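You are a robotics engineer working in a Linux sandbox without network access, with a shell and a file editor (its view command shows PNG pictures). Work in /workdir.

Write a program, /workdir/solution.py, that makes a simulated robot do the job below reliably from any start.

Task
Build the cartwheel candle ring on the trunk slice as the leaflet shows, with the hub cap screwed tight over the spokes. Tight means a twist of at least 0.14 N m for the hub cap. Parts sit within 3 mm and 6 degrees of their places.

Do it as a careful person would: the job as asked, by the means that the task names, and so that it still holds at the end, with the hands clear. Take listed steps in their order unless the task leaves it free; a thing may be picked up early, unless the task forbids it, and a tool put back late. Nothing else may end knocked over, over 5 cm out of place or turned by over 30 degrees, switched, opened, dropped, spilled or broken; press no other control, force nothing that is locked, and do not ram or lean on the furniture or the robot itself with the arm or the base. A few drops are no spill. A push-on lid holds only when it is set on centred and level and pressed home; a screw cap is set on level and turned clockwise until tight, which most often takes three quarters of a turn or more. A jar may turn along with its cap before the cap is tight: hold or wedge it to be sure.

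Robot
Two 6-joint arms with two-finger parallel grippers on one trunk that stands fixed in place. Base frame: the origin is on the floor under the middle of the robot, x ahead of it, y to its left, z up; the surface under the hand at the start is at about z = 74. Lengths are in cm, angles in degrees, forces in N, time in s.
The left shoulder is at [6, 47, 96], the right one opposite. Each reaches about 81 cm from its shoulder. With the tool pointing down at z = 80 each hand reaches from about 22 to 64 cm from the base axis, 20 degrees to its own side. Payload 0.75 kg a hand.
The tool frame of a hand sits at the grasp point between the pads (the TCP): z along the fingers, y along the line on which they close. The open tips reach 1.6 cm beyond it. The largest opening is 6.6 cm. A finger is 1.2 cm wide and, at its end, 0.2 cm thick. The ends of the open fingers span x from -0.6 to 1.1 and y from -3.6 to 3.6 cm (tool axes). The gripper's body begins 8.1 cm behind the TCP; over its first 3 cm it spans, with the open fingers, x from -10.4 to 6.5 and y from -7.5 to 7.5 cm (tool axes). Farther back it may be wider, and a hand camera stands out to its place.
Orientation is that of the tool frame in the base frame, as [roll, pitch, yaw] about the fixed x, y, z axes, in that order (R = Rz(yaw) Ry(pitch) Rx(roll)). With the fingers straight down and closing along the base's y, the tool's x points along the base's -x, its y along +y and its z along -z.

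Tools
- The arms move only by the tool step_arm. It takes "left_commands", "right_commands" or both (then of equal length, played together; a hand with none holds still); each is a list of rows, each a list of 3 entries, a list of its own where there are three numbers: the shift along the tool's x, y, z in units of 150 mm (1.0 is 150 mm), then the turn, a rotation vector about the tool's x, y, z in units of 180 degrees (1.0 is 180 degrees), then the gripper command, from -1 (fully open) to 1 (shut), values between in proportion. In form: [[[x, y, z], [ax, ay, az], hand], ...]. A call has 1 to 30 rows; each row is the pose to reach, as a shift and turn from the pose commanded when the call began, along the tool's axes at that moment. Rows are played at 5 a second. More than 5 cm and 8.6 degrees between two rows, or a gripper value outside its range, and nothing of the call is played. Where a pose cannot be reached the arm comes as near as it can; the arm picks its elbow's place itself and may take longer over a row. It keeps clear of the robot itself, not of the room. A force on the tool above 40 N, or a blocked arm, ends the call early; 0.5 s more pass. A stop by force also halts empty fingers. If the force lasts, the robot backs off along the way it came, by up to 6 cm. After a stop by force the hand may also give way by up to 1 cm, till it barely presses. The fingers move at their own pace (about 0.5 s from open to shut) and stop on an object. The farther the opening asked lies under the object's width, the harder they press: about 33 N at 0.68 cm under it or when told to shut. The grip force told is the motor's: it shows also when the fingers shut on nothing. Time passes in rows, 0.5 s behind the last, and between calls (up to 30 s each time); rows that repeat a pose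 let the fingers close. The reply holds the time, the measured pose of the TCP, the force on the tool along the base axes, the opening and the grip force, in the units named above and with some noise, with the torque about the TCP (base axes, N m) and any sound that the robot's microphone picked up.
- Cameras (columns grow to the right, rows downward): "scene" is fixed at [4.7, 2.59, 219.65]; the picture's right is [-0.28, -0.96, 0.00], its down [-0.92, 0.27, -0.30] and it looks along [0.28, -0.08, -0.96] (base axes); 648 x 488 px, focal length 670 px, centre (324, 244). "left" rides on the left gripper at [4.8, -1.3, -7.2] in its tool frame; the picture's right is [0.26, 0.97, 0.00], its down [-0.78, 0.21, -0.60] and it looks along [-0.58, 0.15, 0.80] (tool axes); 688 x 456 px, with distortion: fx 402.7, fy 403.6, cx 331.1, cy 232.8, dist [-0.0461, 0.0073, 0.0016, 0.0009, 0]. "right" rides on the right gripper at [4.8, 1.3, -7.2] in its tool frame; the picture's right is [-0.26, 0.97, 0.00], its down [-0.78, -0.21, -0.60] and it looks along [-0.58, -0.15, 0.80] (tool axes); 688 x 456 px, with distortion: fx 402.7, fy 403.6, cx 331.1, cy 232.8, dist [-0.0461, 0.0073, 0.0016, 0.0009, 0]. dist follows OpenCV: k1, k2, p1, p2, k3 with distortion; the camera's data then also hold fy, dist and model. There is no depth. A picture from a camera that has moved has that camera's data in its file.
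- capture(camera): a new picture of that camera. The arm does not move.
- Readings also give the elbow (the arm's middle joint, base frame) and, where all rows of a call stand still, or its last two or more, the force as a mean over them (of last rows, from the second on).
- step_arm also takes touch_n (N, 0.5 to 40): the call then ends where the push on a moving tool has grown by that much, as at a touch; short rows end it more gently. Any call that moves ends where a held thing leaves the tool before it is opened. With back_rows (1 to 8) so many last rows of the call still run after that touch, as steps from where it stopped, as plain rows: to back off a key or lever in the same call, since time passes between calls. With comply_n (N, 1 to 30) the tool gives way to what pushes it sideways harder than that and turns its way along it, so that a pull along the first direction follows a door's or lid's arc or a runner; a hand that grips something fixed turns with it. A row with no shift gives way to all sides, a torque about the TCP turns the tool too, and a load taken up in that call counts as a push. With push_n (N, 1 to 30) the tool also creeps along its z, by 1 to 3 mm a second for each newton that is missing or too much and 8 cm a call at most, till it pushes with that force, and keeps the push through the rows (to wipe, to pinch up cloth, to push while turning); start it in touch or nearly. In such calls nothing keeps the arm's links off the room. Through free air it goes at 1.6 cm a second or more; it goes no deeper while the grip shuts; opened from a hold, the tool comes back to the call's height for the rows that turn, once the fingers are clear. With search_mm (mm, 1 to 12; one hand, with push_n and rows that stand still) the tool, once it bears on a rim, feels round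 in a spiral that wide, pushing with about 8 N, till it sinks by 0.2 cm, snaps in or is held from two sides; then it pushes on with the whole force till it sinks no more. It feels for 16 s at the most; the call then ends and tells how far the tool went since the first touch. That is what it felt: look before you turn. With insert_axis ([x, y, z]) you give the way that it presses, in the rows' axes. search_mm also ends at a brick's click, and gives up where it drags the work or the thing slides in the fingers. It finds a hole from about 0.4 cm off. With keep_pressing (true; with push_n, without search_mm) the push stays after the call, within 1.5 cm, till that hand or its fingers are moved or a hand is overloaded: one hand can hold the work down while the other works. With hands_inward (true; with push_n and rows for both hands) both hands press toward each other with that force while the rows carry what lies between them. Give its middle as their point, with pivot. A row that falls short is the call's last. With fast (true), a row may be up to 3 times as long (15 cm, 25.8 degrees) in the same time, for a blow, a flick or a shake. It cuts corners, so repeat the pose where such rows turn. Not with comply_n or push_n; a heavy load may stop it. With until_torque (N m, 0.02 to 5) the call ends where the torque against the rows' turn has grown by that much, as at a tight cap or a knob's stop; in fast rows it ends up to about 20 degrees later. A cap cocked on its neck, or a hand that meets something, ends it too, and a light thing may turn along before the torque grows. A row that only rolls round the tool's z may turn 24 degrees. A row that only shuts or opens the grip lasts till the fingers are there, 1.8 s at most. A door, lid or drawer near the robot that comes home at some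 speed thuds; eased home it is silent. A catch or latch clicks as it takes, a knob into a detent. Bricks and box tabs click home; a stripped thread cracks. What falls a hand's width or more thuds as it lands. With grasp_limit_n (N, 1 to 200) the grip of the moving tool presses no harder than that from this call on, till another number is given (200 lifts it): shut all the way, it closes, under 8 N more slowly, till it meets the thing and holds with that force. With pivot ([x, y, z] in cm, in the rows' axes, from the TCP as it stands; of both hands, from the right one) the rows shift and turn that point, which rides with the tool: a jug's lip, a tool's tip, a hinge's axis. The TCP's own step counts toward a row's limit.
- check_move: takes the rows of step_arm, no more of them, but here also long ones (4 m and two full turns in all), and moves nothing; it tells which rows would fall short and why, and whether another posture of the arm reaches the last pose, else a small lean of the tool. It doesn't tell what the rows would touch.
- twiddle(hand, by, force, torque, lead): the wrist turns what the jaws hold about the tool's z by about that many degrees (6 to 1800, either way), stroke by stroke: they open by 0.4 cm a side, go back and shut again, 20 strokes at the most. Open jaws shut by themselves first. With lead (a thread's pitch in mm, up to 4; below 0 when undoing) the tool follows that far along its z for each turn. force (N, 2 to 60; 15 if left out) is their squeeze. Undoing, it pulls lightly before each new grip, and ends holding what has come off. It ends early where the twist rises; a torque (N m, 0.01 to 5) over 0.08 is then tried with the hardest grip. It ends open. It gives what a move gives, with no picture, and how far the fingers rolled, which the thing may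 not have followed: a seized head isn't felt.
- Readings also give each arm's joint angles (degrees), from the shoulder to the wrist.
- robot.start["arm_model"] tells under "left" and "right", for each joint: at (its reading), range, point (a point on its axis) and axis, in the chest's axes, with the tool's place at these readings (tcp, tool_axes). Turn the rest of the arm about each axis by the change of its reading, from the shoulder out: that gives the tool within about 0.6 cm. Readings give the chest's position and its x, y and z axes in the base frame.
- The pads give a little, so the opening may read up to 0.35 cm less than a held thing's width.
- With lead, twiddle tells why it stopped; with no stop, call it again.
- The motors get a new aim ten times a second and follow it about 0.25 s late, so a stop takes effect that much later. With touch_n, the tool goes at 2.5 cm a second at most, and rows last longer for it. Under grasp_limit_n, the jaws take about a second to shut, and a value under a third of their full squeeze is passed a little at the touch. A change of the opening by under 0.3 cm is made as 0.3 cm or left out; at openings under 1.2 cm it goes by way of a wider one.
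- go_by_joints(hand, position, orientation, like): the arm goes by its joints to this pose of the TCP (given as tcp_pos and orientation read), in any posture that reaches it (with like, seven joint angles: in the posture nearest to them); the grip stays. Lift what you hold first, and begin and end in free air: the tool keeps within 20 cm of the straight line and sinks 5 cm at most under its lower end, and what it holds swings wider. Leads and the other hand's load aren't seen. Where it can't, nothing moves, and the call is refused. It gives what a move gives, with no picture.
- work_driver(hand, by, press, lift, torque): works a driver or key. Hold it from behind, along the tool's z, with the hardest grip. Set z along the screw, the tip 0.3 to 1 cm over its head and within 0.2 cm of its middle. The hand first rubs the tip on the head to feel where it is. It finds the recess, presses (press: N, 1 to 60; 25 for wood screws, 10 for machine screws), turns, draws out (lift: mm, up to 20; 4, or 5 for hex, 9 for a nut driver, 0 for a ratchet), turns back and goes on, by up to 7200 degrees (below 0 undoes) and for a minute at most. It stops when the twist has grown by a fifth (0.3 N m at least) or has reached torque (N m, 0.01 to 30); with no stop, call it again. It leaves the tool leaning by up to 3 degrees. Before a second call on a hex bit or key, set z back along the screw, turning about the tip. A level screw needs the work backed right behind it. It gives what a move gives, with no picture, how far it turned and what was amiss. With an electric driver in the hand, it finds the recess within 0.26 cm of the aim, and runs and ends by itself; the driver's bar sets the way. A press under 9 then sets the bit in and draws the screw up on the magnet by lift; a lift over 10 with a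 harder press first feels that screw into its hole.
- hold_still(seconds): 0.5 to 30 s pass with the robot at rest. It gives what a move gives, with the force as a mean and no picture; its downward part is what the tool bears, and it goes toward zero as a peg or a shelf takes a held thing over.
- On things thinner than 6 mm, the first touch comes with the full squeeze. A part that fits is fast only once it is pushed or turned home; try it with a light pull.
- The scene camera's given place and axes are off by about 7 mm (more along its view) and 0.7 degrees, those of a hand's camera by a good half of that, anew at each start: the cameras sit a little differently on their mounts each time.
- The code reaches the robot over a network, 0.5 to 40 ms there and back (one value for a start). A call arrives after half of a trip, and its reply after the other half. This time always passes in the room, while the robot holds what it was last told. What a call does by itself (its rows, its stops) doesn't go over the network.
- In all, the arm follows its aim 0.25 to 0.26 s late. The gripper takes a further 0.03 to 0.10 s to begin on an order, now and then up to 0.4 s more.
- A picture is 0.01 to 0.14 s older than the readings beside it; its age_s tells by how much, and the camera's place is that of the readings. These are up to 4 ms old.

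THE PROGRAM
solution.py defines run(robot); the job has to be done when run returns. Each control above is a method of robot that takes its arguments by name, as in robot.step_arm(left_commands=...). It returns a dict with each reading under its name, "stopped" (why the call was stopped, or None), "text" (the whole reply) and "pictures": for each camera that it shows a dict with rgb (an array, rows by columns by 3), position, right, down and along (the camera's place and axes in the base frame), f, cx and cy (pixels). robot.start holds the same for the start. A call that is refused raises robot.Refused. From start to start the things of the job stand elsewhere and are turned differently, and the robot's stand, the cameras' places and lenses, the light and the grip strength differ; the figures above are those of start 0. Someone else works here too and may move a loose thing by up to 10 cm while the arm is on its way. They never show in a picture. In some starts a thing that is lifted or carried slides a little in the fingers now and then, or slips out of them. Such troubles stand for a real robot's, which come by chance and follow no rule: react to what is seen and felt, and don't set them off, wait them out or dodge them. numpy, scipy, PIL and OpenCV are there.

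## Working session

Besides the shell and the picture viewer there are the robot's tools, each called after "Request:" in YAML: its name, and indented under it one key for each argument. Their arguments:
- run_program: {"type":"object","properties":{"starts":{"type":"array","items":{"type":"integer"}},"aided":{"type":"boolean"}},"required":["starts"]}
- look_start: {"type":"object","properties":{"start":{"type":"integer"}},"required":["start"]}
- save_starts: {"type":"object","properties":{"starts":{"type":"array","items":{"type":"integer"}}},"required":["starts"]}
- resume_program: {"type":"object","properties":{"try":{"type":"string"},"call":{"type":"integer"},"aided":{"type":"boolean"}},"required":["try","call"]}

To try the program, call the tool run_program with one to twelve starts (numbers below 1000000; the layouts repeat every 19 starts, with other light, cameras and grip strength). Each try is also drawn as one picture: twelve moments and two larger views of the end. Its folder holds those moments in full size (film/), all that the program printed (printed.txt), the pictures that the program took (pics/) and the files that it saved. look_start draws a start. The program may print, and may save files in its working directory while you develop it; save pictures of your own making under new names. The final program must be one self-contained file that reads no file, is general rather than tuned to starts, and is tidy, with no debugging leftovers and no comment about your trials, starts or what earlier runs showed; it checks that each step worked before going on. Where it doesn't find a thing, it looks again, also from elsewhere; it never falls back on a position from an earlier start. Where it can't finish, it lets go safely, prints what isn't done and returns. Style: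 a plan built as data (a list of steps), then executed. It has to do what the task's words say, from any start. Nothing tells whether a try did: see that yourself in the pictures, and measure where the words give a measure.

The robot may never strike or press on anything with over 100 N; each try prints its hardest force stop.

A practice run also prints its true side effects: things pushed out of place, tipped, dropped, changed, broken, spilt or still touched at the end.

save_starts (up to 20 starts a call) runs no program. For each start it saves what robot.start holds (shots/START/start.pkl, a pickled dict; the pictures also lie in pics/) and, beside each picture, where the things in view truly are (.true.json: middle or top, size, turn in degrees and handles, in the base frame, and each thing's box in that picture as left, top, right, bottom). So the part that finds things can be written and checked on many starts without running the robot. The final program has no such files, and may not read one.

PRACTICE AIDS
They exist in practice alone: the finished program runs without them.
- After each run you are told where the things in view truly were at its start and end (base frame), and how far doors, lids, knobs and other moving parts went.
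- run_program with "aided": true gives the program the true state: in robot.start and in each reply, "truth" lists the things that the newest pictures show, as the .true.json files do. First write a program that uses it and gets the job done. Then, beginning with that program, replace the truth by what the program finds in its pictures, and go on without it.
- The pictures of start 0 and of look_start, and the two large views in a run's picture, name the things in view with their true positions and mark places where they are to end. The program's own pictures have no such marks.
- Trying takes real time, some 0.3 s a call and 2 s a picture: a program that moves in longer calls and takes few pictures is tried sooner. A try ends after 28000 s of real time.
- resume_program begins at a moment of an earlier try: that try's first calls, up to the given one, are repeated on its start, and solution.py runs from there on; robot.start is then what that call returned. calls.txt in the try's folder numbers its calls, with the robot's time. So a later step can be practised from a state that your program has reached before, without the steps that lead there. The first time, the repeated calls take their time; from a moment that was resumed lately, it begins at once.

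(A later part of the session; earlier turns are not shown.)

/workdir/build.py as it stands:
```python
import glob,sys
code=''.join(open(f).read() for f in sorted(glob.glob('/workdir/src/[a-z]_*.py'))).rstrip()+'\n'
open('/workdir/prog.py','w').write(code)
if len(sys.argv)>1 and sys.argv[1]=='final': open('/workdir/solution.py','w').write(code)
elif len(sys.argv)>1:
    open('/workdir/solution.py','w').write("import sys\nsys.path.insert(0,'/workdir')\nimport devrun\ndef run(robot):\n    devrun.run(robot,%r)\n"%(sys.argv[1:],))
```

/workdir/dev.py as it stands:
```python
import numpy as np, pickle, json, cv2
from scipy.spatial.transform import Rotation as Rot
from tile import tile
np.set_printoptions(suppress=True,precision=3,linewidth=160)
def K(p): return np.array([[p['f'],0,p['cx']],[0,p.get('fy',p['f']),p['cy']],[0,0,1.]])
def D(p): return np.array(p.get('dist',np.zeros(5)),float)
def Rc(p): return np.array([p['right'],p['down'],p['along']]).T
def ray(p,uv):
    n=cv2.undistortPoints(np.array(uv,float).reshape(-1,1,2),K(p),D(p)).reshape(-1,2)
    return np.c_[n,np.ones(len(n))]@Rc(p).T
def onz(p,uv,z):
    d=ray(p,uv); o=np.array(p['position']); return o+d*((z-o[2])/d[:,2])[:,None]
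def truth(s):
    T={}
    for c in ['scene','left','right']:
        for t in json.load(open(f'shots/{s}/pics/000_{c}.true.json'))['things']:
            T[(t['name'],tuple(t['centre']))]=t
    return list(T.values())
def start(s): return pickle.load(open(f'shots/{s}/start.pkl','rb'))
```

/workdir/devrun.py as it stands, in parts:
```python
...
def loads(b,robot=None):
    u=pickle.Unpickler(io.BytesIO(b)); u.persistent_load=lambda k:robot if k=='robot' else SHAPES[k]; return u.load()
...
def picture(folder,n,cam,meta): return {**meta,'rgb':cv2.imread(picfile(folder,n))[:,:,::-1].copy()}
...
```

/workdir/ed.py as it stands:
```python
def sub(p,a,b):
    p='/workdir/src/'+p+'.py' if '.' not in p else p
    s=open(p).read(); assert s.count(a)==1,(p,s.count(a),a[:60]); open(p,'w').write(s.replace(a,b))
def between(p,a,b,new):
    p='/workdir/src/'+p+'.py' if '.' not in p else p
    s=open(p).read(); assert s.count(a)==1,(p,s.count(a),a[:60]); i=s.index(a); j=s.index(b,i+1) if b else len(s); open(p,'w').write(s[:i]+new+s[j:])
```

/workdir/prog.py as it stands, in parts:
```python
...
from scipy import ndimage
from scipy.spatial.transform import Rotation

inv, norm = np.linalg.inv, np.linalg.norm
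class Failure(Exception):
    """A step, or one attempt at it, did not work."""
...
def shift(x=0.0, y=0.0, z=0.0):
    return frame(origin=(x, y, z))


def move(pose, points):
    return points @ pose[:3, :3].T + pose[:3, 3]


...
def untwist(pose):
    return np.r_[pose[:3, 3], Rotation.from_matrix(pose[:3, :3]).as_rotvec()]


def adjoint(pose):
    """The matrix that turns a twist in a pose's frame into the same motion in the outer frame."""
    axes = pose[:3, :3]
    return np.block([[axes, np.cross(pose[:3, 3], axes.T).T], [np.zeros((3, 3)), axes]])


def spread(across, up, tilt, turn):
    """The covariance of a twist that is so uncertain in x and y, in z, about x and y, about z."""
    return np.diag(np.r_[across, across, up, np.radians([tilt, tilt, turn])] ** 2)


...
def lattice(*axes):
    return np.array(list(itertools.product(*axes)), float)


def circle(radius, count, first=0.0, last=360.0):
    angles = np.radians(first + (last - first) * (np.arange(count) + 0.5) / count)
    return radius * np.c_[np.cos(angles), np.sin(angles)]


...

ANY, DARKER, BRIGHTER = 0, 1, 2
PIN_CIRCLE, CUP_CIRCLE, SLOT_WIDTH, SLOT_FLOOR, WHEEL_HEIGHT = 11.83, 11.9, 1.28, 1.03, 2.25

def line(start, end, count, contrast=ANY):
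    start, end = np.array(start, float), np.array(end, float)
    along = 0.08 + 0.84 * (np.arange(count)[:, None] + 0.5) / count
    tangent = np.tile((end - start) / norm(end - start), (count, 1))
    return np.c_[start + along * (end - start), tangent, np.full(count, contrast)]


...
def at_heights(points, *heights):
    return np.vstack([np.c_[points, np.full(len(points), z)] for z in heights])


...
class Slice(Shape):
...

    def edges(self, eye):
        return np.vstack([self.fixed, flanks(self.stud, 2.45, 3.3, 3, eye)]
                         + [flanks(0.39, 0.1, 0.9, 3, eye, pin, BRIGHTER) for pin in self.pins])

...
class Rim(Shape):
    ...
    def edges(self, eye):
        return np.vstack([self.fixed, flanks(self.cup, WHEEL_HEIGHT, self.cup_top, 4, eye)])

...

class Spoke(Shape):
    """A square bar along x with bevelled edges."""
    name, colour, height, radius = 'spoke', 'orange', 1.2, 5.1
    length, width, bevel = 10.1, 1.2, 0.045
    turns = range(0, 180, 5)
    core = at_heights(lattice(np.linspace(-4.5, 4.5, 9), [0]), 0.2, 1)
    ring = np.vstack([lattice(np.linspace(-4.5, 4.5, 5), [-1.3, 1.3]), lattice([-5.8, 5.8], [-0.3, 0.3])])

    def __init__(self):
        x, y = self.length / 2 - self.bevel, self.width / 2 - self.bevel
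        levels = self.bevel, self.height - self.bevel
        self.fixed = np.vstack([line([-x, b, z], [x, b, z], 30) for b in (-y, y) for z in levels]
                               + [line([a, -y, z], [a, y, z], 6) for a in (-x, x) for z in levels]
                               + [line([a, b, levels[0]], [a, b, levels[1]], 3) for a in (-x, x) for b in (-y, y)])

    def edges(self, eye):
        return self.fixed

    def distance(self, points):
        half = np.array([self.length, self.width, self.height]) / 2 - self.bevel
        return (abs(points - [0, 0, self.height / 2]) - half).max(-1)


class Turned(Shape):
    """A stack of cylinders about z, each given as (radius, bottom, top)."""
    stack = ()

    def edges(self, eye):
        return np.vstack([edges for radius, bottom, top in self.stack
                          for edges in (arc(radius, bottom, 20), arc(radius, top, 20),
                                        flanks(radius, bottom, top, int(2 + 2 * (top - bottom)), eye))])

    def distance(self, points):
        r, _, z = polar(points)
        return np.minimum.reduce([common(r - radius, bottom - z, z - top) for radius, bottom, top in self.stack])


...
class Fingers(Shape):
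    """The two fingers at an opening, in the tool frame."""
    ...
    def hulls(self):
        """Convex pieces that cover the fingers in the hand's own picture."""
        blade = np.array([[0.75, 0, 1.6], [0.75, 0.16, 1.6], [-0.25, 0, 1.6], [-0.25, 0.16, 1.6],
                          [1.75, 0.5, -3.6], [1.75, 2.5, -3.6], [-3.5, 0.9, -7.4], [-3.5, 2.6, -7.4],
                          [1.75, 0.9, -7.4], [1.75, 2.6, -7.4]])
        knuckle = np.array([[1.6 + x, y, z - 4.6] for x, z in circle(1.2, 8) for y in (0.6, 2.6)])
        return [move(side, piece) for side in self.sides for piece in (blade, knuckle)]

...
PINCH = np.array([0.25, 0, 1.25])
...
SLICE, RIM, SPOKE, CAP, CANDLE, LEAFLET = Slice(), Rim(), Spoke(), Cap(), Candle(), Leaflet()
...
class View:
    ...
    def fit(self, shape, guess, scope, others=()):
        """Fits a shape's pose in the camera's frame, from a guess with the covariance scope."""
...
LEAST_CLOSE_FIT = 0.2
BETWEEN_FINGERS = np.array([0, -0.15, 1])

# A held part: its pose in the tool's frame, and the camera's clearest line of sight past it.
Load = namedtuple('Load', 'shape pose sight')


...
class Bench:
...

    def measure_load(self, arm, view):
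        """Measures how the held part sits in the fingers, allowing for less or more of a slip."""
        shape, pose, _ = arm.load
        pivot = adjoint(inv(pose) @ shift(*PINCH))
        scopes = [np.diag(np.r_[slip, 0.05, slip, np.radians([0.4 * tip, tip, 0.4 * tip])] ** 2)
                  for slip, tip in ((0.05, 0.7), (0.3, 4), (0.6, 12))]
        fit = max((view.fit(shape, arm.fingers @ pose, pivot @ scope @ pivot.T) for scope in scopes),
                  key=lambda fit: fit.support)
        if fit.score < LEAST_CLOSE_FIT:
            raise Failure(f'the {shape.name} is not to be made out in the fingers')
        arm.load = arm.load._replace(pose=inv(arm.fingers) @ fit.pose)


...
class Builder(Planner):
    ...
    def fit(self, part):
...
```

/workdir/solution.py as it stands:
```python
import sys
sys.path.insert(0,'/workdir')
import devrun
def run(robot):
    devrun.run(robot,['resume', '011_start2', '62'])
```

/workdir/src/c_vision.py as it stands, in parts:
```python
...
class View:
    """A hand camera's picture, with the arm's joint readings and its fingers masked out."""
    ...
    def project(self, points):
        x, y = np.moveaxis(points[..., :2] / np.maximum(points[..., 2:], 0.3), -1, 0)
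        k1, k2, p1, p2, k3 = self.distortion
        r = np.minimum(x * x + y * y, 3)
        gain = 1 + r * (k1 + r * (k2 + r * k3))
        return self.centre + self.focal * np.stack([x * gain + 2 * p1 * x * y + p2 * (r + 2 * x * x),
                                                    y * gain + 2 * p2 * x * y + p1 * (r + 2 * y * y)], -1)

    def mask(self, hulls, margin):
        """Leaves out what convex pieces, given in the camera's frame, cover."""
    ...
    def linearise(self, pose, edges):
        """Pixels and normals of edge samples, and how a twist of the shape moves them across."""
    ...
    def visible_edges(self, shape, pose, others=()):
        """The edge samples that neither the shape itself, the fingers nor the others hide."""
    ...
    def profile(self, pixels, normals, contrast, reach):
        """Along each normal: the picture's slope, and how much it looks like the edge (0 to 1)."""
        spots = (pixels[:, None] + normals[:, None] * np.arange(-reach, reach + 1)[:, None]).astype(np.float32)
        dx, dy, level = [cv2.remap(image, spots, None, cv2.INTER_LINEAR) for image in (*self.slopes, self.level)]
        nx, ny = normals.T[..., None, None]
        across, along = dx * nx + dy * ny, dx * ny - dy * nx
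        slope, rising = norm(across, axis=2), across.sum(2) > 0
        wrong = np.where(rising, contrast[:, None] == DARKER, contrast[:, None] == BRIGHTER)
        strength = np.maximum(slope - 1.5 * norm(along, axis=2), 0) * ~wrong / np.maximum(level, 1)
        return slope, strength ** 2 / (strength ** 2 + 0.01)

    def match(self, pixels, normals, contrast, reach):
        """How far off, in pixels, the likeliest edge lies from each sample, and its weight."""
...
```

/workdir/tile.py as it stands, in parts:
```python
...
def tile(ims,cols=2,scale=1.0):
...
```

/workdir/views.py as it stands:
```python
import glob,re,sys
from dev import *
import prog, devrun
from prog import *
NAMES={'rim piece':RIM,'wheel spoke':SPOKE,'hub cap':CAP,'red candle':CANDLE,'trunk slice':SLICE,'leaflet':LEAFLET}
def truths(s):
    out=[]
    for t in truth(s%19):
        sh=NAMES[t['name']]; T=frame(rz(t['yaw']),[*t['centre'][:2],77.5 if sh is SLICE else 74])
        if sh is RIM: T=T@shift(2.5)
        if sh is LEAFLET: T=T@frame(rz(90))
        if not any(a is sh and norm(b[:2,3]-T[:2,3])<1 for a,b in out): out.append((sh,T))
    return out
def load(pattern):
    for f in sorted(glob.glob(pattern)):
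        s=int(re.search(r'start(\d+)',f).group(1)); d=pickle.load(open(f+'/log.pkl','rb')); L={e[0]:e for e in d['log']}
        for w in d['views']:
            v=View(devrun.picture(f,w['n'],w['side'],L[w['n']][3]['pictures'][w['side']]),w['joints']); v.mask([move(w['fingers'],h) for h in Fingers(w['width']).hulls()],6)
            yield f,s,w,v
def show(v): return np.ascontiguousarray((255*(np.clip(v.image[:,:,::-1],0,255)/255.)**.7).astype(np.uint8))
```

View /workdir/tmp/a.png

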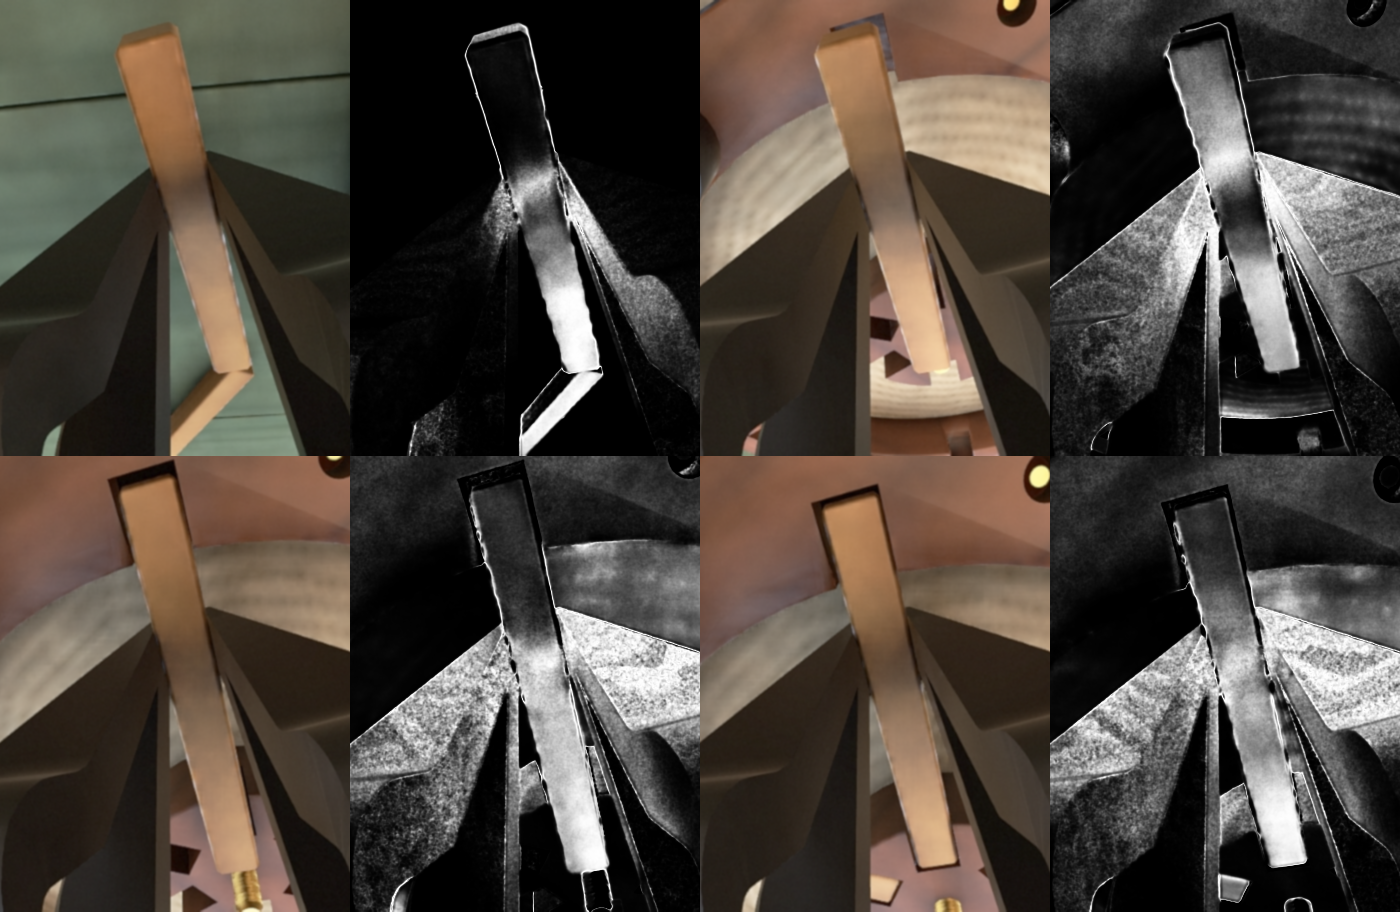

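```bash
cd /workdir && cat > e1.py <<'EOF'
from ed import *
sub('b_shapes','ANY, DARKER, BRIGHTER = 0, 1, 2\n','ANY, DARKER, BRIGHTER, BLUER = range(4)\nCONTRASTS = np.array([[0, 0, 0], [-1, -1, -1], [1, 1, 1], [-1, -1, 2]])\n')
sub('b_shapes','11.83, 11.9, 1.28, 1.03, 2.25','11.83, 11.9, 1.28, 1.0, 2.25')
between('b_shapes','        levels = self.bevel, self.height - self.bevel','    def edges(self, eye):\n        return self.fixed','''        levels, corners = (self.bevel, self.height - self.bevel), [(x, y), (-x, y), (-x, -y), (x, -y)]
        self.fixed = np.vstack([line([*corners[k - 1], z], [*corners[k], z], 30 if k % 2 else 8, BLUER)
                                for k in range(4) for z in levels]
                               + [line(*[[*corner, z] for z in levels], 3) for corner in corners])

''')
sub('c_vision','''        slope, rising = norm(across, axis=2), across.sum(2) > 0
        wrong = np.where(rising, contrast[:, None] == DARKER, contrast[:, None] == BRIGHTER)
''','''        slope, wrong = norm(across, axis=2), (across * CONTRASTS[contrast.astype(int), None]).sum(2) < 0
''')
EOF
cat ed.py; python3 e1.py && python3 build.py && cat > loadtest.py <<'EOF'
from views import *
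f=glob.glob('runs/'+sys.argv[1]+'*')[0]; d=pickle.load(open(f+'/log.pkl','rb')); L={e[0]:e for e in d['log']}; ims=[]
ns=list(map(int,sys.argv[2:])); pose=None
b=devrun.loads(d['checks'][max(k for k in d['checks'] if k<ns[0])],None); arm=b.arms['right']
def tw(t): return '(%.2f %.2f %.2f|%.1f %.1f %.1f)'%(*t[:3],*np.degrees(t[3:]))
for n in ns:
    v=View(devrun.picture(f,n,'right',L[n][3]['pictures']['right']),None); v.mask([move(arm.fingers,h) for h in Fingers(1.08).hulls()],6)
    if pose is None: pose=inv(arm.fingers)@[devrun.loads(x) for k,x in d['fits'] if k==n][0][1]
    pivot=adjoint(inv(pose)@shift(*PINCH))
    scopes=[np.diag(np.r_[slip,0.05,slip,np.radians([side,tip,side])]**2) for slip,tip,side in ((0.05,0.7,.4),(0.06,5,1),(0.3,4,1.5),(0.6,12,4))]
    fits=[v.fit(SPOKE,arm.fingers@pose,pivot@s@pivot.T) for s in scopes]
    k=np.argmax([x.support*w for x,w in zip(fits,(1,.92,.85,.8))])
    print(n,k,' '.join('%.0f'%x.support for x in fits),tw(untwist(shift(*-PINCH)@inv(arm.fingers)@fits[k].pose@inv(pose)@shift(*PINCH))))
    pose=inv(arm.fingers)@fits[k].pose; im=show(v)
    for p in v.project(move(fits[k].pose,v.visible_edges(SPOKE,fits[k].pose)[:,:3])): cv2.circle(im,tuple(map(int,p.round())),1,(255,255,0),-1)
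    ims.append(np.ascontiguousarray(im[:,240:470]))
cv2.imwrite('tmp/a.png',tile(ims,6,1))
EOF
python3 loadtest.py 014 162 164 166 171 173 177 179 184 187 193; cp tmp/a.png tmp/b.png;  python3 loadtest.py 014 209 211 213 218 223 225 229;  python3 loadtest.py 014 257 259 261 266 271 273
```

```text
def sub(p,a,b):
    p='/workdir/src/'+p+'.py' if '.' not in p else p
    s=open(p).read(); assert s.count(a)==1,(p,s.count(a),a[:60]); open(p,'w').write(s.replace(a,b))
def between(p,a,b,new):
    p='/workdir/src/'+p+'.py' if '.' not in p else p
    s=open(p).read(); assert s.count(a)==1,(p,s.count(a),a[:60]); i=s.index(a); j=s.index(b,i+1) if b else len(s); open(p,'w').write(s[:i]+new+s[j:])
162 0 33 33 36 33 (0.02 0.05 -0.02|0.1 -0.6 -0.1)
164 1 26 31 33 33 (-0.00 -0.10 0.00|0.3 -0.0 0.3)
166 2 34 40 48 38 (0.13 0.09 -0.38|0.0 1.0 -0.3)
171 2 32 37 47 46 (0.02 0.01 -0.38|0.0 -9.3 0.2)
173 0 47 47 48 45 (0.01 0.00 -0.01|-0.0 -0.1 -0.0)
177 0 45 31 38 36 (0.01 0.01 -0.01|-0.0 0.0 0.1)
179 0 47 47 47 47 (0.00 0.00 -0.00|-0.0 0.1 0.0)
184 1 33 37 34 35 (-0.06 0.01 -0.02|-0.2 -4.9 0.0)
187 0 47 47 48 54 (0.00 -0.02 0.00|0.1 -0.1 -0.1)
193 3 39 40 45 50 (-0.21 -0.01 0.47|0.0 -4.6 -0.1)
209 1 34 46 48 48 (-0.01 0.05 -0.01|0.3 -2.3 0.2)
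211 0 32 33 35 36 (0.00 -0.10 0.00|0.1 0.1 -0.0)
213 2 19 33 36 36 (-0.25 0.04 -0.36|0.3 -3.5 -0.9)
218 2 38 42 49 49 (0.03 0.07 -0.21|-0.2 -5.6 0.6)
223 0 40 36 40 36 (0.03 0.00 -0.01|-0.1 -0.0 0.0)
225 2 41 40 49 43 (0.18 0.00 -0.15|0.1 1.1 0.0)
229 0 36 36 37 35 (-0.01 0.00 -0.02|-0.1 -0.1 0.0)
257 0 43 44 46 46 (0.03 0.06 -0.01|0.2 -0.1 -0.4)
259 2 30 28 37 37 (0.10 -0.03 -0.28|0.6 2.0 -0.3)
261 0 39 42 41 34 (0.00 -0.00 0.01|0.1 -0.2 0.1)
266 2 25 35 45 41 (-0.12 0.01 -0.26|-0.3 -11.2 0.4)
271 2 33 34 44 43 (-0.05 -0.05 0.51|0.2 0.4 -0.3)
273 1 34 49 46 46 (-0.00 0.06 0.02|-0.3 0.0 0.6)
```

View /workdir/tmp/b.png

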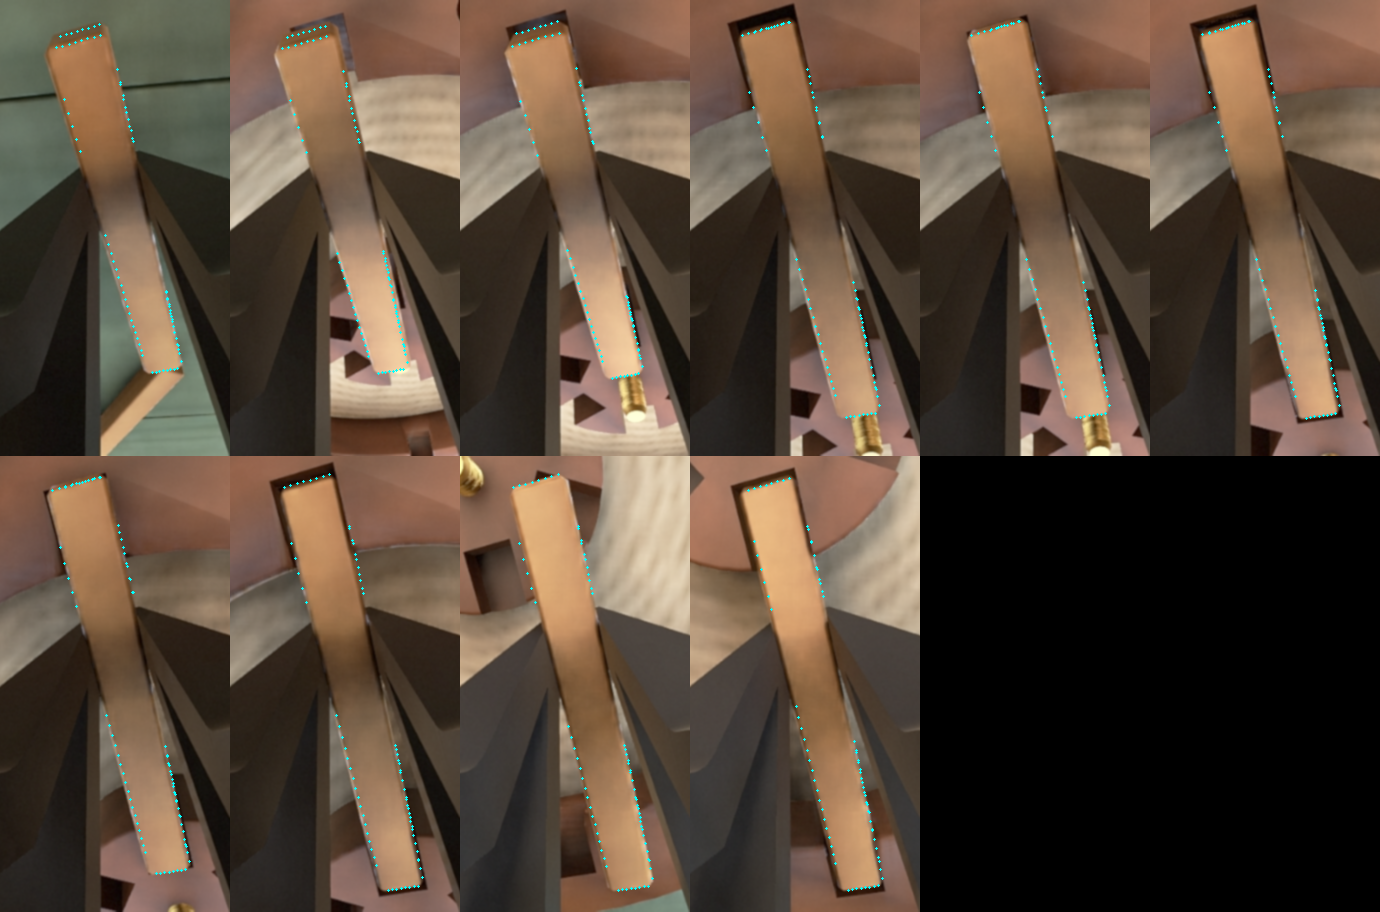

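```bash
cd /workdir && cat > zoom.py <<'EOF'
from views import *
f=glob.glob('runs/'+sys.argv[1]+'*')[0]; d=pickle.load(open(f+'/log.pkl','rb')); L={e[0]:e for e in d['log']}; ims=[]
x0,y0,w,h,z=map(int,sys.argv[2].split(','))
for n in map(int,sys.argv[3:]):
    side=L[n][2]['camera']; im=np.asarray(devrun.picture(f,n,side,L[n][3]['pictures'][side])['rgb'])[y0:y0+h,x0:x0+w,::-1]
    ims.append(cv2.resize((255*(im/255.)**.7).astype(np.uint8),None,fx=z,fy=z,interpolation=cv2.INTER_CUBIC))
cv2.imwrite('tmp/a.png',tile(ims,max(1,1400//(w*z)),1))
EOF
python3 zoom.py 014 270,5,115,110,4 162 164 166 209 211 213; cp tmp/a.png tmp/b.png; python3 zoom.py 014 335,280,115,110,4 162 164 166 209 211 213
```

```text
(no output)
```

View /workdir/tmp/b.png

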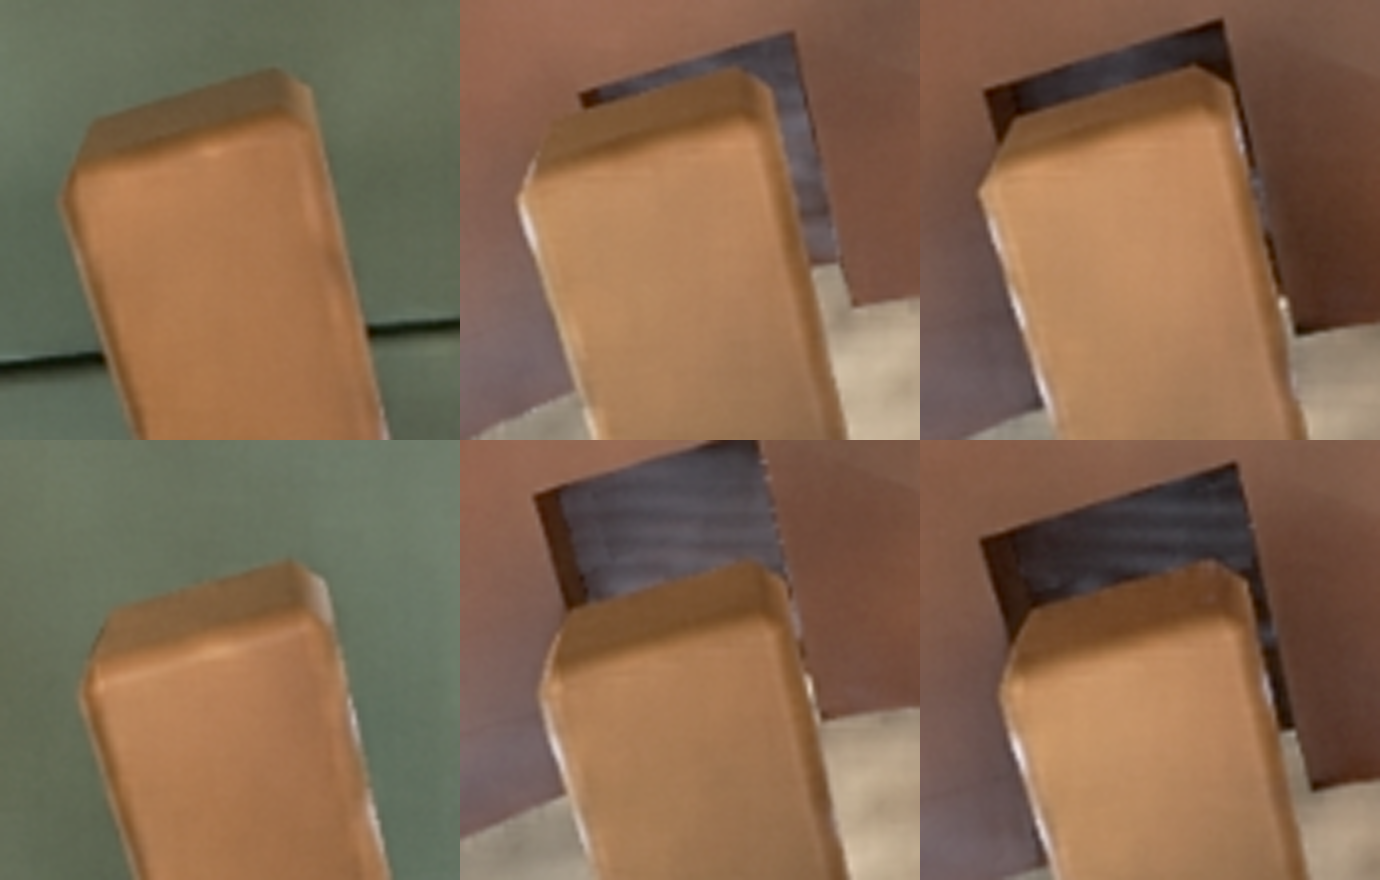

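View /workdir/tmp/a.png

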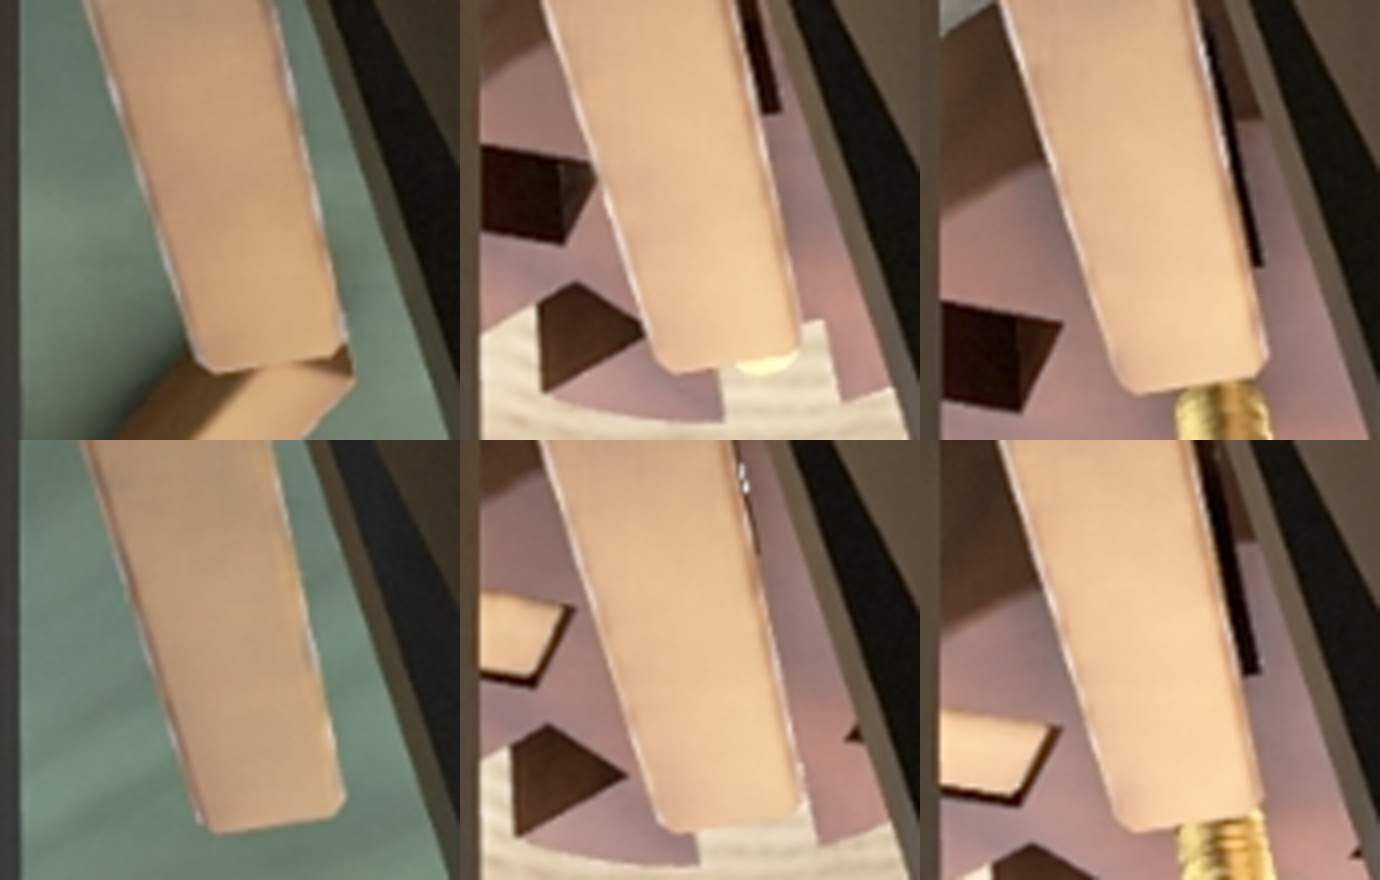

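```bash
cd /workdir && cat > e1.py <<'EOF'
from ed import *
between('b_shapes','class Spoke(Shape):','class Turned(Shape):','''class Spoke(Shape):
    """A square bar along x. Its edges are bevelled, so that only its silhouette shows sharply."""
    name, colour, height, radius = 'spoke', 'orange', 1.2, 5.1
    size, bevel = np.array([10.1, 1.2, 1.2]), 0.12
    turns = range(0, 180, 5)
    core = at_heights(lattice(np.linspace(-4.5, 4.5, 9), [0]), 0.2, 1)
    ring = np.vstack([lattice(np.linspace(-4.5, 4.5, 5), [-1.3, 1.3]), lattice([-5.8, 5.8], [-0.3, 0.3])])

    def __init__(self):
        self.hull = ConvexHull([signs * (self.size / 2 - self.bevel * (1 - axis)) + [0, 0, self.height / 2]
                                for signs in lattice(*[(-1, 1)] * 3) for axis in np.eye(3)])

    def edges(self, eye):
        facing, lines = self.hull.equations @ [*eye, 1] > 0, [np.zeros((0, 7))]
        for face, k in np.argwhere(facing[:, None] & ~facing[self.hull.neighbors]):
            start, end = self.hull.points[np.delete(self.hull.simplices[face], k)]
            if np.cross(start - eye, end - eye) @ ([0, 0, self.height / 2] - eye) > 0:
                start, end = end, start
            length = norm(end - start)
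            lines += [line(start, end, 40 if length > 5 else 10, BLUER)] * int(length > 0.5)
        return np.vstack(lines)

    def outline(self):
        return at_heights(lattice(np.linspace(-1, 1, 11), [-1, 1]) * self.size[:2] / 2, 0, self.height)

    def distance(self, points):
        return (abs(points - [0, 0, self.height / 2]) - self.size / 2 + self.bevel / 2).max(-1)


''')
sub('a_geometry','from scipy.spatial.transform import Rotation\n','from scipy.spatial import ConvexHull\nfrom scipy.spatial.transform import Rotation\n')
EOF
python3 e1.py && python3 build.py && cat > spgeo.py <<'EOF'
from views import *
f=glob.glob('runs/014*')[0]; d=pickle.load(open(f+'/log.pkl','rb')); L={e[0]:e for e in d['log']}
b=devrun.loads(d['checks'][150],None); arm=b.arms['right']
def tw(t): return '(%.2f %.2f %.2f|%.1f %.1f %.1f)'%(*t[:3],*np.degrees(t[3:]))
ns=[n for n,x in d['fits'] if type(devrun.loads(x)[0]).__name__=='Spoke']; print(sorted(set(ns)))
data=[]
for n in map(int,sys.argv[1:]):
    v=View(devrun.picture(f,n,'right',L[n][3]['pictures']['right']),None); v.open=cv2.imdecode(d['masks'][n],0)
    data.append((n,v,[r for r in (devrun.loads(x) for k,x in d['fits'] if k==n) if type(r[0]).__name__=='Spoke'][0]))
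for pol in (3,0):
  prog.BLUER=pol
  for W,bv in ((1.2,.06),(1.2,.1),(1.2,.14),(1.2,.18)):
    Spoke.size=np.array([10.1,W,W]); Spoke.bevel=bv; sh=Spoke()
    print(pol,W,bv,' '.join('%.2f'%r.score+tw(untwist(inv(x[1])@r.pose)) for n,v,x in data for r in [v.fit(sh,x[1],spread(.3,.3,2,2))]))
EOF
python3 spgeo.py 162 209 257
```

```text
[153, 155, 162, 164, 166, 171, 173, 177, 179, 184, 187, 189, 193, 198, 200, 202, 209, 211, 213, 218, 223, 225, 229, 234, 250, 252, 257, 259, 261, 266, 271, 273, 278, 280, 285, 290, 293, 296, 299, 302, 305, 308, 311, 314, 317, 320, 323, 326, 329]
3 1.2 0.06 0.49(0.19 0.01 0.00|1.4 1.1 0.0) 0.54(0.18 -0.00 0.14|0.2 0.3 -0.2) 0.49(0.26 0.02 -0.26|-2.4 -0.6 0.3)
3 1.2 0.1 0.58(-0.04 0.01 0.04|0.8 -0.8 0.0) 0.52(0.17 0.00 0.17|0.3 0.3 -0.2) 0.62(-0.04 0.02 -0.01|-0.0 -0.4 0.4)
3 1.2 0.14 0.55(-0.06 0.01 0.09|0.8 -0.6 0.0) 0.53(0.16 0.00 0.20|0.4 0.3 -0.3) 0.53(0.25 0.02 -0.22|-1.9 -1.0 0.3)
3 1.2 0.18 0.46(0.14 0.02 0.13|1.8 1.2 0.0) 0.55(0.15 0.00 0.23|0.8 0.2 -0.3) 0.51(0.25 0.02 -0.20|-1.9 -1.2 0.3)
0 1.2 0.06 0.49(0.19 0.01 0.01|1.4 1.2 0.0) 0.53(0.18 -0.00 0.14|0.3 0.3 -0.2) 0.49(0.26 0.02 -0.26|-2.4 -0.6 0.3)
0 1.2 0.1 0.57(-0.06 0.01 0.09|0.7 -0.2 0.0) 0.52(0.17 0.00 0.17|0.3 0.3 -0.2) 0.60(-0.04 0.02 -0.01|-0.2 -0.4 0.3)
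0 1.2 0.14 0.57(-0.06 0.01 0.09|0.9 -0.6 0.0) 0.53(0.16 0.00 0.20|0.4 0.3 -0.3) 0.52(0.25 0.02 -0.22|-1.9 -1.0 0.3)
0 1.2 0.18 0.47(0.14 0.02 0.13|1.8 1.2 0.0) 0.55(0.15 0.00 0.23|0.8 0.2 -0.3) 0.51(0.25 0.02 -0.20|-1.9 -1.1 0.3)
```

```bash
cd /workdir && cat > spgeo2.py <<'EOF'
from views import *
f=glob.glob('runs/014*')[0]; d=pickle.load(open(f+'/log.pkl','rb')); L={e[0]:e for e in d['log']}
ims=[]
for n in map(int,sys.argv[1:]):
    pic=devrun.picture(f,n,'right',L[n][3]['pictures']['right']); v=View(pic,None); v.open=cv2.imdecode(d['masks'][n],0)
    x=[r for r in (devrun.loads(x) for k,x in d['fits'] if k==n) if type(r[0]).__name__=='Spoke'][0]
    r=v.fit(SPOKE,x[1],spread(.3,.3,2,2)); e=v.visible_edges(SPOKE,r.pose); px,nm,J,_=v.linearise(r.pose,e); g,l=v.match(px,nm,e[:,6],3)
    im=cv2.resize(show(v)[:400,250:470],None,fx=2.2,fy=2.2,interpolation=cv2.INTER_CUBIC)
    for p,m,ll in zip(px,nm,l):
        q=(p-[250,0]+.5)*2.2-.5; cv2.line(im,tuple(map(int,q.round())),tuple(map(int,(q+m*14*ll).round())),(255,255,0),1)
    ims.append(im); print(n,r.score,np.round(g,1))
cv2.imwrite('tmp/a.png',tile(ims,3,1))
EOF
python3 spgeo2.py 162 209 257 | cut -c1-200 | head -20
```

```text
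162 0.5713630720038015 [-0.   0.  -0.   0.   0.1 -0.1  0.1  0.  -0.  -0.1  0.9  0.8  0.5  0.  -0.1  0.1  0.1  0.1  0.2 -0.   0.1  0.1  0.1 -0.1  0.2  0.5  0.4  0.   0.1 -0.1 -0.1 -0.   0.2
  0.1 -0.1 -0.  -0.2  0.   0.2  0.2 -0.1 -0.3 -2.5 -2.5 -2.5 -0.6 -0.4 -0.2 -0.7 -0.7 -0.8 -0.7 -0.7 -0.6 -0.6  0.5  0.5  0.4  0.3  0.2  0.3  0.3 -0.   0.1  0.6  0.4
 -0.1 -0.1  0.4  0.1 -2.9 -0.4  0.1  0.5  0.1 -0. ]
209 0.5252890523554459 [ 0.   0.  -0.   0.   0.1  0.  -0.  -0.  -0.   0.   0.1 -0.  -0.2 -0.2 -0.2  0.1  0.2  0.1  0.2 -0.   0.1 -0.2  0.1  0.  -0.1 -0.2 -0.   0.2 -0.   0.  -0.2  0.2 -0.
 -0.1  0.   0.1  0.  -0.1  0.   0.1  0.   0.1  0.  -0.  -0.  -0.1 -0.  -0.  -1.6 -1.4 -1.4 -1.7 -2.2 -3.  -3.5 -3.5 -3.5 -1.   0.1  0.1  0.2  0.1 -0.5  0.3 -0.8  0.6
  0.3  0.2  0.4 -0.2  0.1  0.1 -3.4 -1.  -0.9 -0.4 -0.2 -1.  -3.4 -0.3 -0.2 -3.  -3.3  0.8 -3. ]
257 0.6131342188121175 [ 0.  -0.   0.1  0.1  0.  -0.   0.1  0.1  0.1  0.   0.1  0.2  0.2  0.2  0.1 -0.  -0.1  0.1  0.   0.   0.2 -0.1  0.   0.1 -0.  -0.  -0.2  0.   0.   0.  -0.1 -0.1  0.
 -0.1 -0.5 -0.1 -0.  -0.   0.   0.   0.   0.1  0.   0.   0.  -0.1 -0.  -0.2  1.  -0.2 -0.1  0.9  0.9 -3.4 -3.4  0.6 -0.1 -3.1 -3.2  0.6  0.7 -3.   0.4  0.2  0.7  0.7
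 -0.4  0.5 -0.   0.5  0.4 -0.5 -0.1]
```

View /workdir/tmp/a.png

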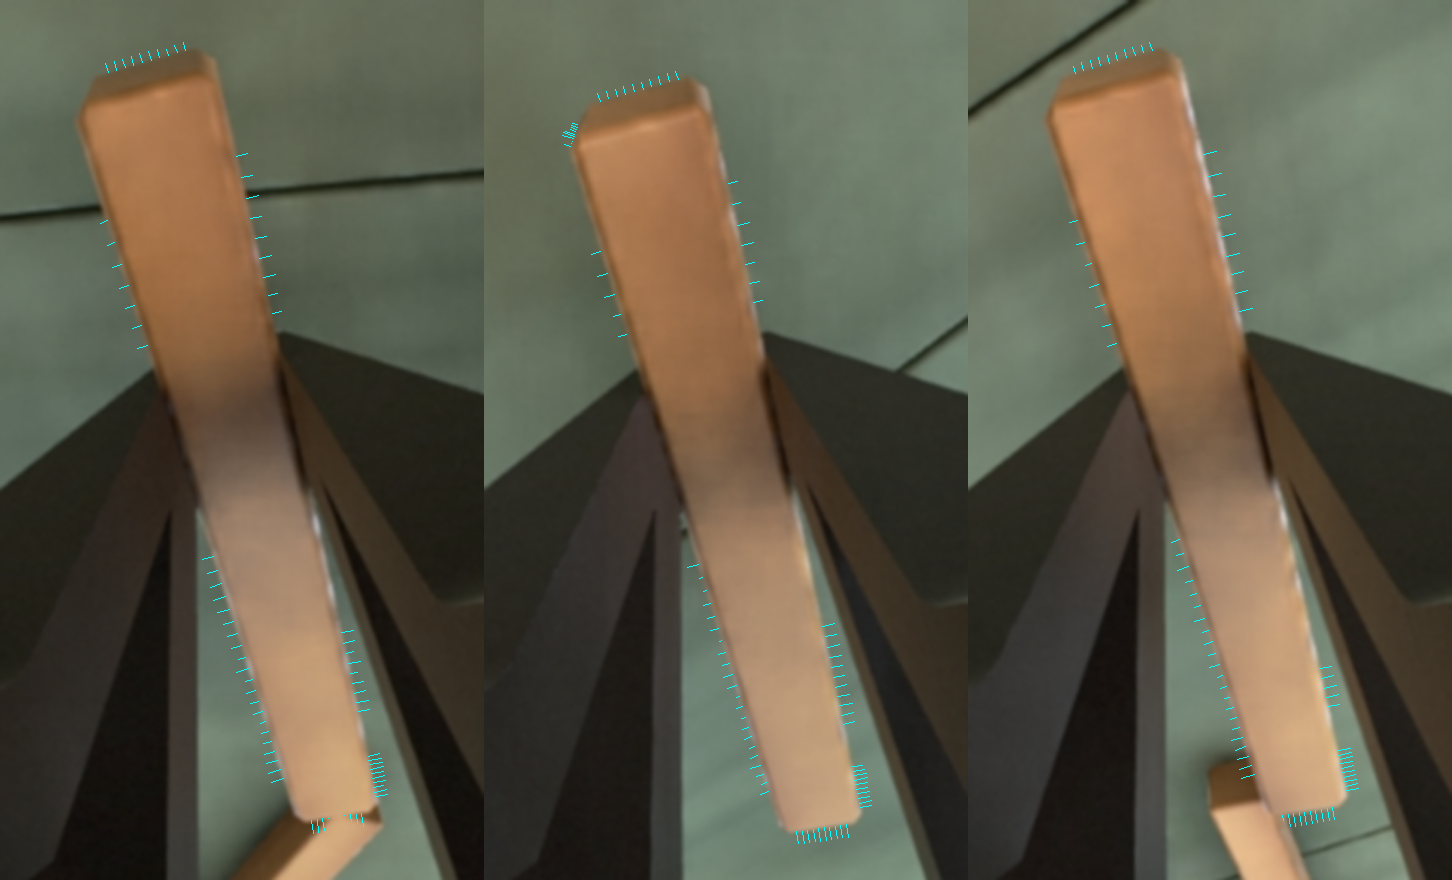

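```bash
cd /workdir && cat > e1.py <<'EOF'
from ed import *
sub('b_shapes','''    along = 0.08 + 0.84 * (np.arange(count)[:, None] + 0.5) / count
''','''    along = (np.arange(count)[:, None] + 1) / (count + 1)
''')
between('e_bench','    def measure_load(self, arm, view):',None,'''    def measure_load(self, arm, view, slips=SLIPS):
        """Measures how the held part sits in the fingers, trusting a small slip more than a large one."""
        shape, pose, _ = arm.load
        pivot, fits = adjoint(inv(pose) @ shift(*PINCH)), []
        for trust, slide, tip, sideways, twirl in slips:
            scope = np.diag(np.r_[slide, sideways, slide, np.radians([twirl, tip, twirl])] ** 2)
            fit = view.fit(shape, arm.fingers @ pose, pivot @ scope @ pivot.T)
            fits.append(fit._replace(support=trust * fit.support))
        fit = max(fits, key=lambda fit: fit.support)
        if fit.score < LEAST_CLOSE_FIT:
            raise Failure(f'the {shape.name} is not to be made out in the fingers')
        arm.load = arm.load._replace(pose=inv(arm.fingers) @ fit.pose)


''')
sub('e_bench','''BETWEEN_FINGERS = np.array([0, -0.15, 1])
''','''BETWEEN_FINGERS = np.array([0, -0.15, 1])
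# Ways in which a held part may have moved: (trust, slide along the pads, tip between them, sideways, twirl).
SLIPS = ((1.0, 0.002, 0.02, 0.002, 0.02), (0.9, 0.02, 6, 0.002, 0.02), (0.85, 0.08, 0.8, 0.06, 0.6),
         (0.72, 0.35, 5, 0.05, 1.5), (0.66, 0.7, 14, 0.05, 5))
''')
EOF
python3 e1.py && python3 build.py && cat > loadtest.py <<'EOF'
from views import *
f=glob.glob('runs/'+sys.argv[1]+'*')[0]; d=pickle.load(open(f+'/log.pkl','rb')); L={e[0]:e for e in d['log']}; ims=[]
ns=list(map(int,sys.argv[2:])); pose=None
b=devrun.loads(d['checks'][max(k for k in d['checks'] if k<ns[0])],None); arm=b.arms['right']
def tw(t): return '(%.2f %.2f %.2f|%.1f %.1f %.1f)'%(*t[:3],*np.degrees(t[3:]))
F=View.fit; fs=[]
def g(*a): fs.append(F(*a)); return fs[-1]
View.fit=g
for n in ns:
    v=View(devrun.picture(f,n,'right',L[n][3]['pictures']['right']),None); v.mask([move(arm.fingers,h) for h in Fingers(1.08).hulls()],6)
    first=pose is None
    if first: pose=inv(arm.fingers)@[devrun.loads(x) for k,x in d['fits'] if k==n][0][1]
    arm.load=Load(SPOKE,pose,None); fs.clear(); b.measure_load(arm,v,SLIPS[2:] if first else SLIPS)
    k=[np.allclose(inv(arm.fingers)@x.pose,arm.load.pose) for x in fs].index(True)
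    print(n,k,' '.join('%.0f'%x.support for x in fs),tw(untwist(shift(*-PINCH)@arm.load.pose@inv(pose)@shift(*PINCH))),'%.2f'%fs[k].score)
    pose=arm.load.pose; im=show(v)
    for p in v.project(move(fs[k].pose,v.visible_edges(SPOKE,fs[k].pose)[:,:3])): cv2.circle(im,tuple(map(int,p.round())),1,(255,255,0),-1)
    ims.append(np.ascontiguousarray(im[:,240:470]))
cv2.imwrite('tmp/a.png',tile(ims,6,1))
EOF
python3 loadtest.py 014 162 164 166 171 173 177 179 184 187 193; cp tmp/a.png tmp/b.png;  python3 loadtest.py 014 209 211 213 218 223 225 229;  python3 loadtest.py 014 257 259 261 266 271 273
```

```text
162 0 42 42 44 (0.06 0.00 -0.07|-0.3 -0.4 -0.1) 0.54
164 2 33 33 41 38 46 (0.01 -0.01 -0.02|-0.4 0.1 -0.1) 0.52
166 1 33 58 57 59 58 (0.00 -0.00 -0.00|-0.0 -1.8 0.0) 0.71
171 3 16 35 33 51 52 (-0.04 0.00 -0.05|-0.6 -12.8 0.2) 0.61
173 0 52 55 56 57 57 (0.00 -0.00 -0.00|-0.0 -0.0 -0.0) 0.61
177 1 32 40 40 39 40 (0.01 -0.00 -0.00|-0.0 -0.2 -0.0) 0.48
179 0 52 53 56 56 55 (0.00 0.00 0.00|0.0 0.0 -0.0) 0.62
184 1 15 38 34 38 50 (-0.03 0.00 -0.00|0.0 -5.3 -0.0) 0.46
187 3 40 41 52 66 64 (0.04 0.01 0.29|1.2 -4.1 0.5) 0.71
193 2 25 30 47 51 52 (-0.08 -0.07 0.03|0.4 0.2 -0.7) 0.50
209 0 42 48 45 (-0.18 0.00 -0.12|-0.3 -0.3 0.2) 0.48
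211 2 34 36 42 42 38 (0.00 -0.01 -0.02|-0.2 0.0 -0.1) 0.48
213 2 45 47 56 57 58 (0.00 0.00 0.00|-0.2 0.2 0.2) 0.62
218 3 24 39 34 49 52 (-0.21 -0.01 0.05|-1.2 -4.8 -0.2) 0.60
223 1 18 46 38 53 52 (0.03 0.00 0.01|0.0 -3.6 -0.0) 0.57
225 2 48 54 58 61 61 (0.03 -0.00 0.01|0.2 -0.2 -0.0) 0.72
229 1 17 40 38 41 42 (0.03 -0.00 0.00|-0.0 -2.4 0.0) 0.48
257 0 46 47 42 (0.05 0.01 -0.01|-0.0 -0.3 -0.4) 0.59
259 0 45 46 50 51 53 (0.00 -0.00 -0.00|-0.0 -0.0 0.0) 0.58
261 2 36 37 49 50 51 (0.01 -0.00 -0.02|-0.2 0.0 0.1) 0.64
266 3 8 30 31 47 51 (-0.16 -0.01 0.07|-1.1 -6.0 0.3) 0.58
271 4 8 20 28 36 39 (-0.11 -0.06 0.80|-1.3 -11.0 -0.3) 0.52
273 2 22 27 41 46 47 (0.00 0.02 -0.01|-0.2 0.3 -0.2) 0.49
```

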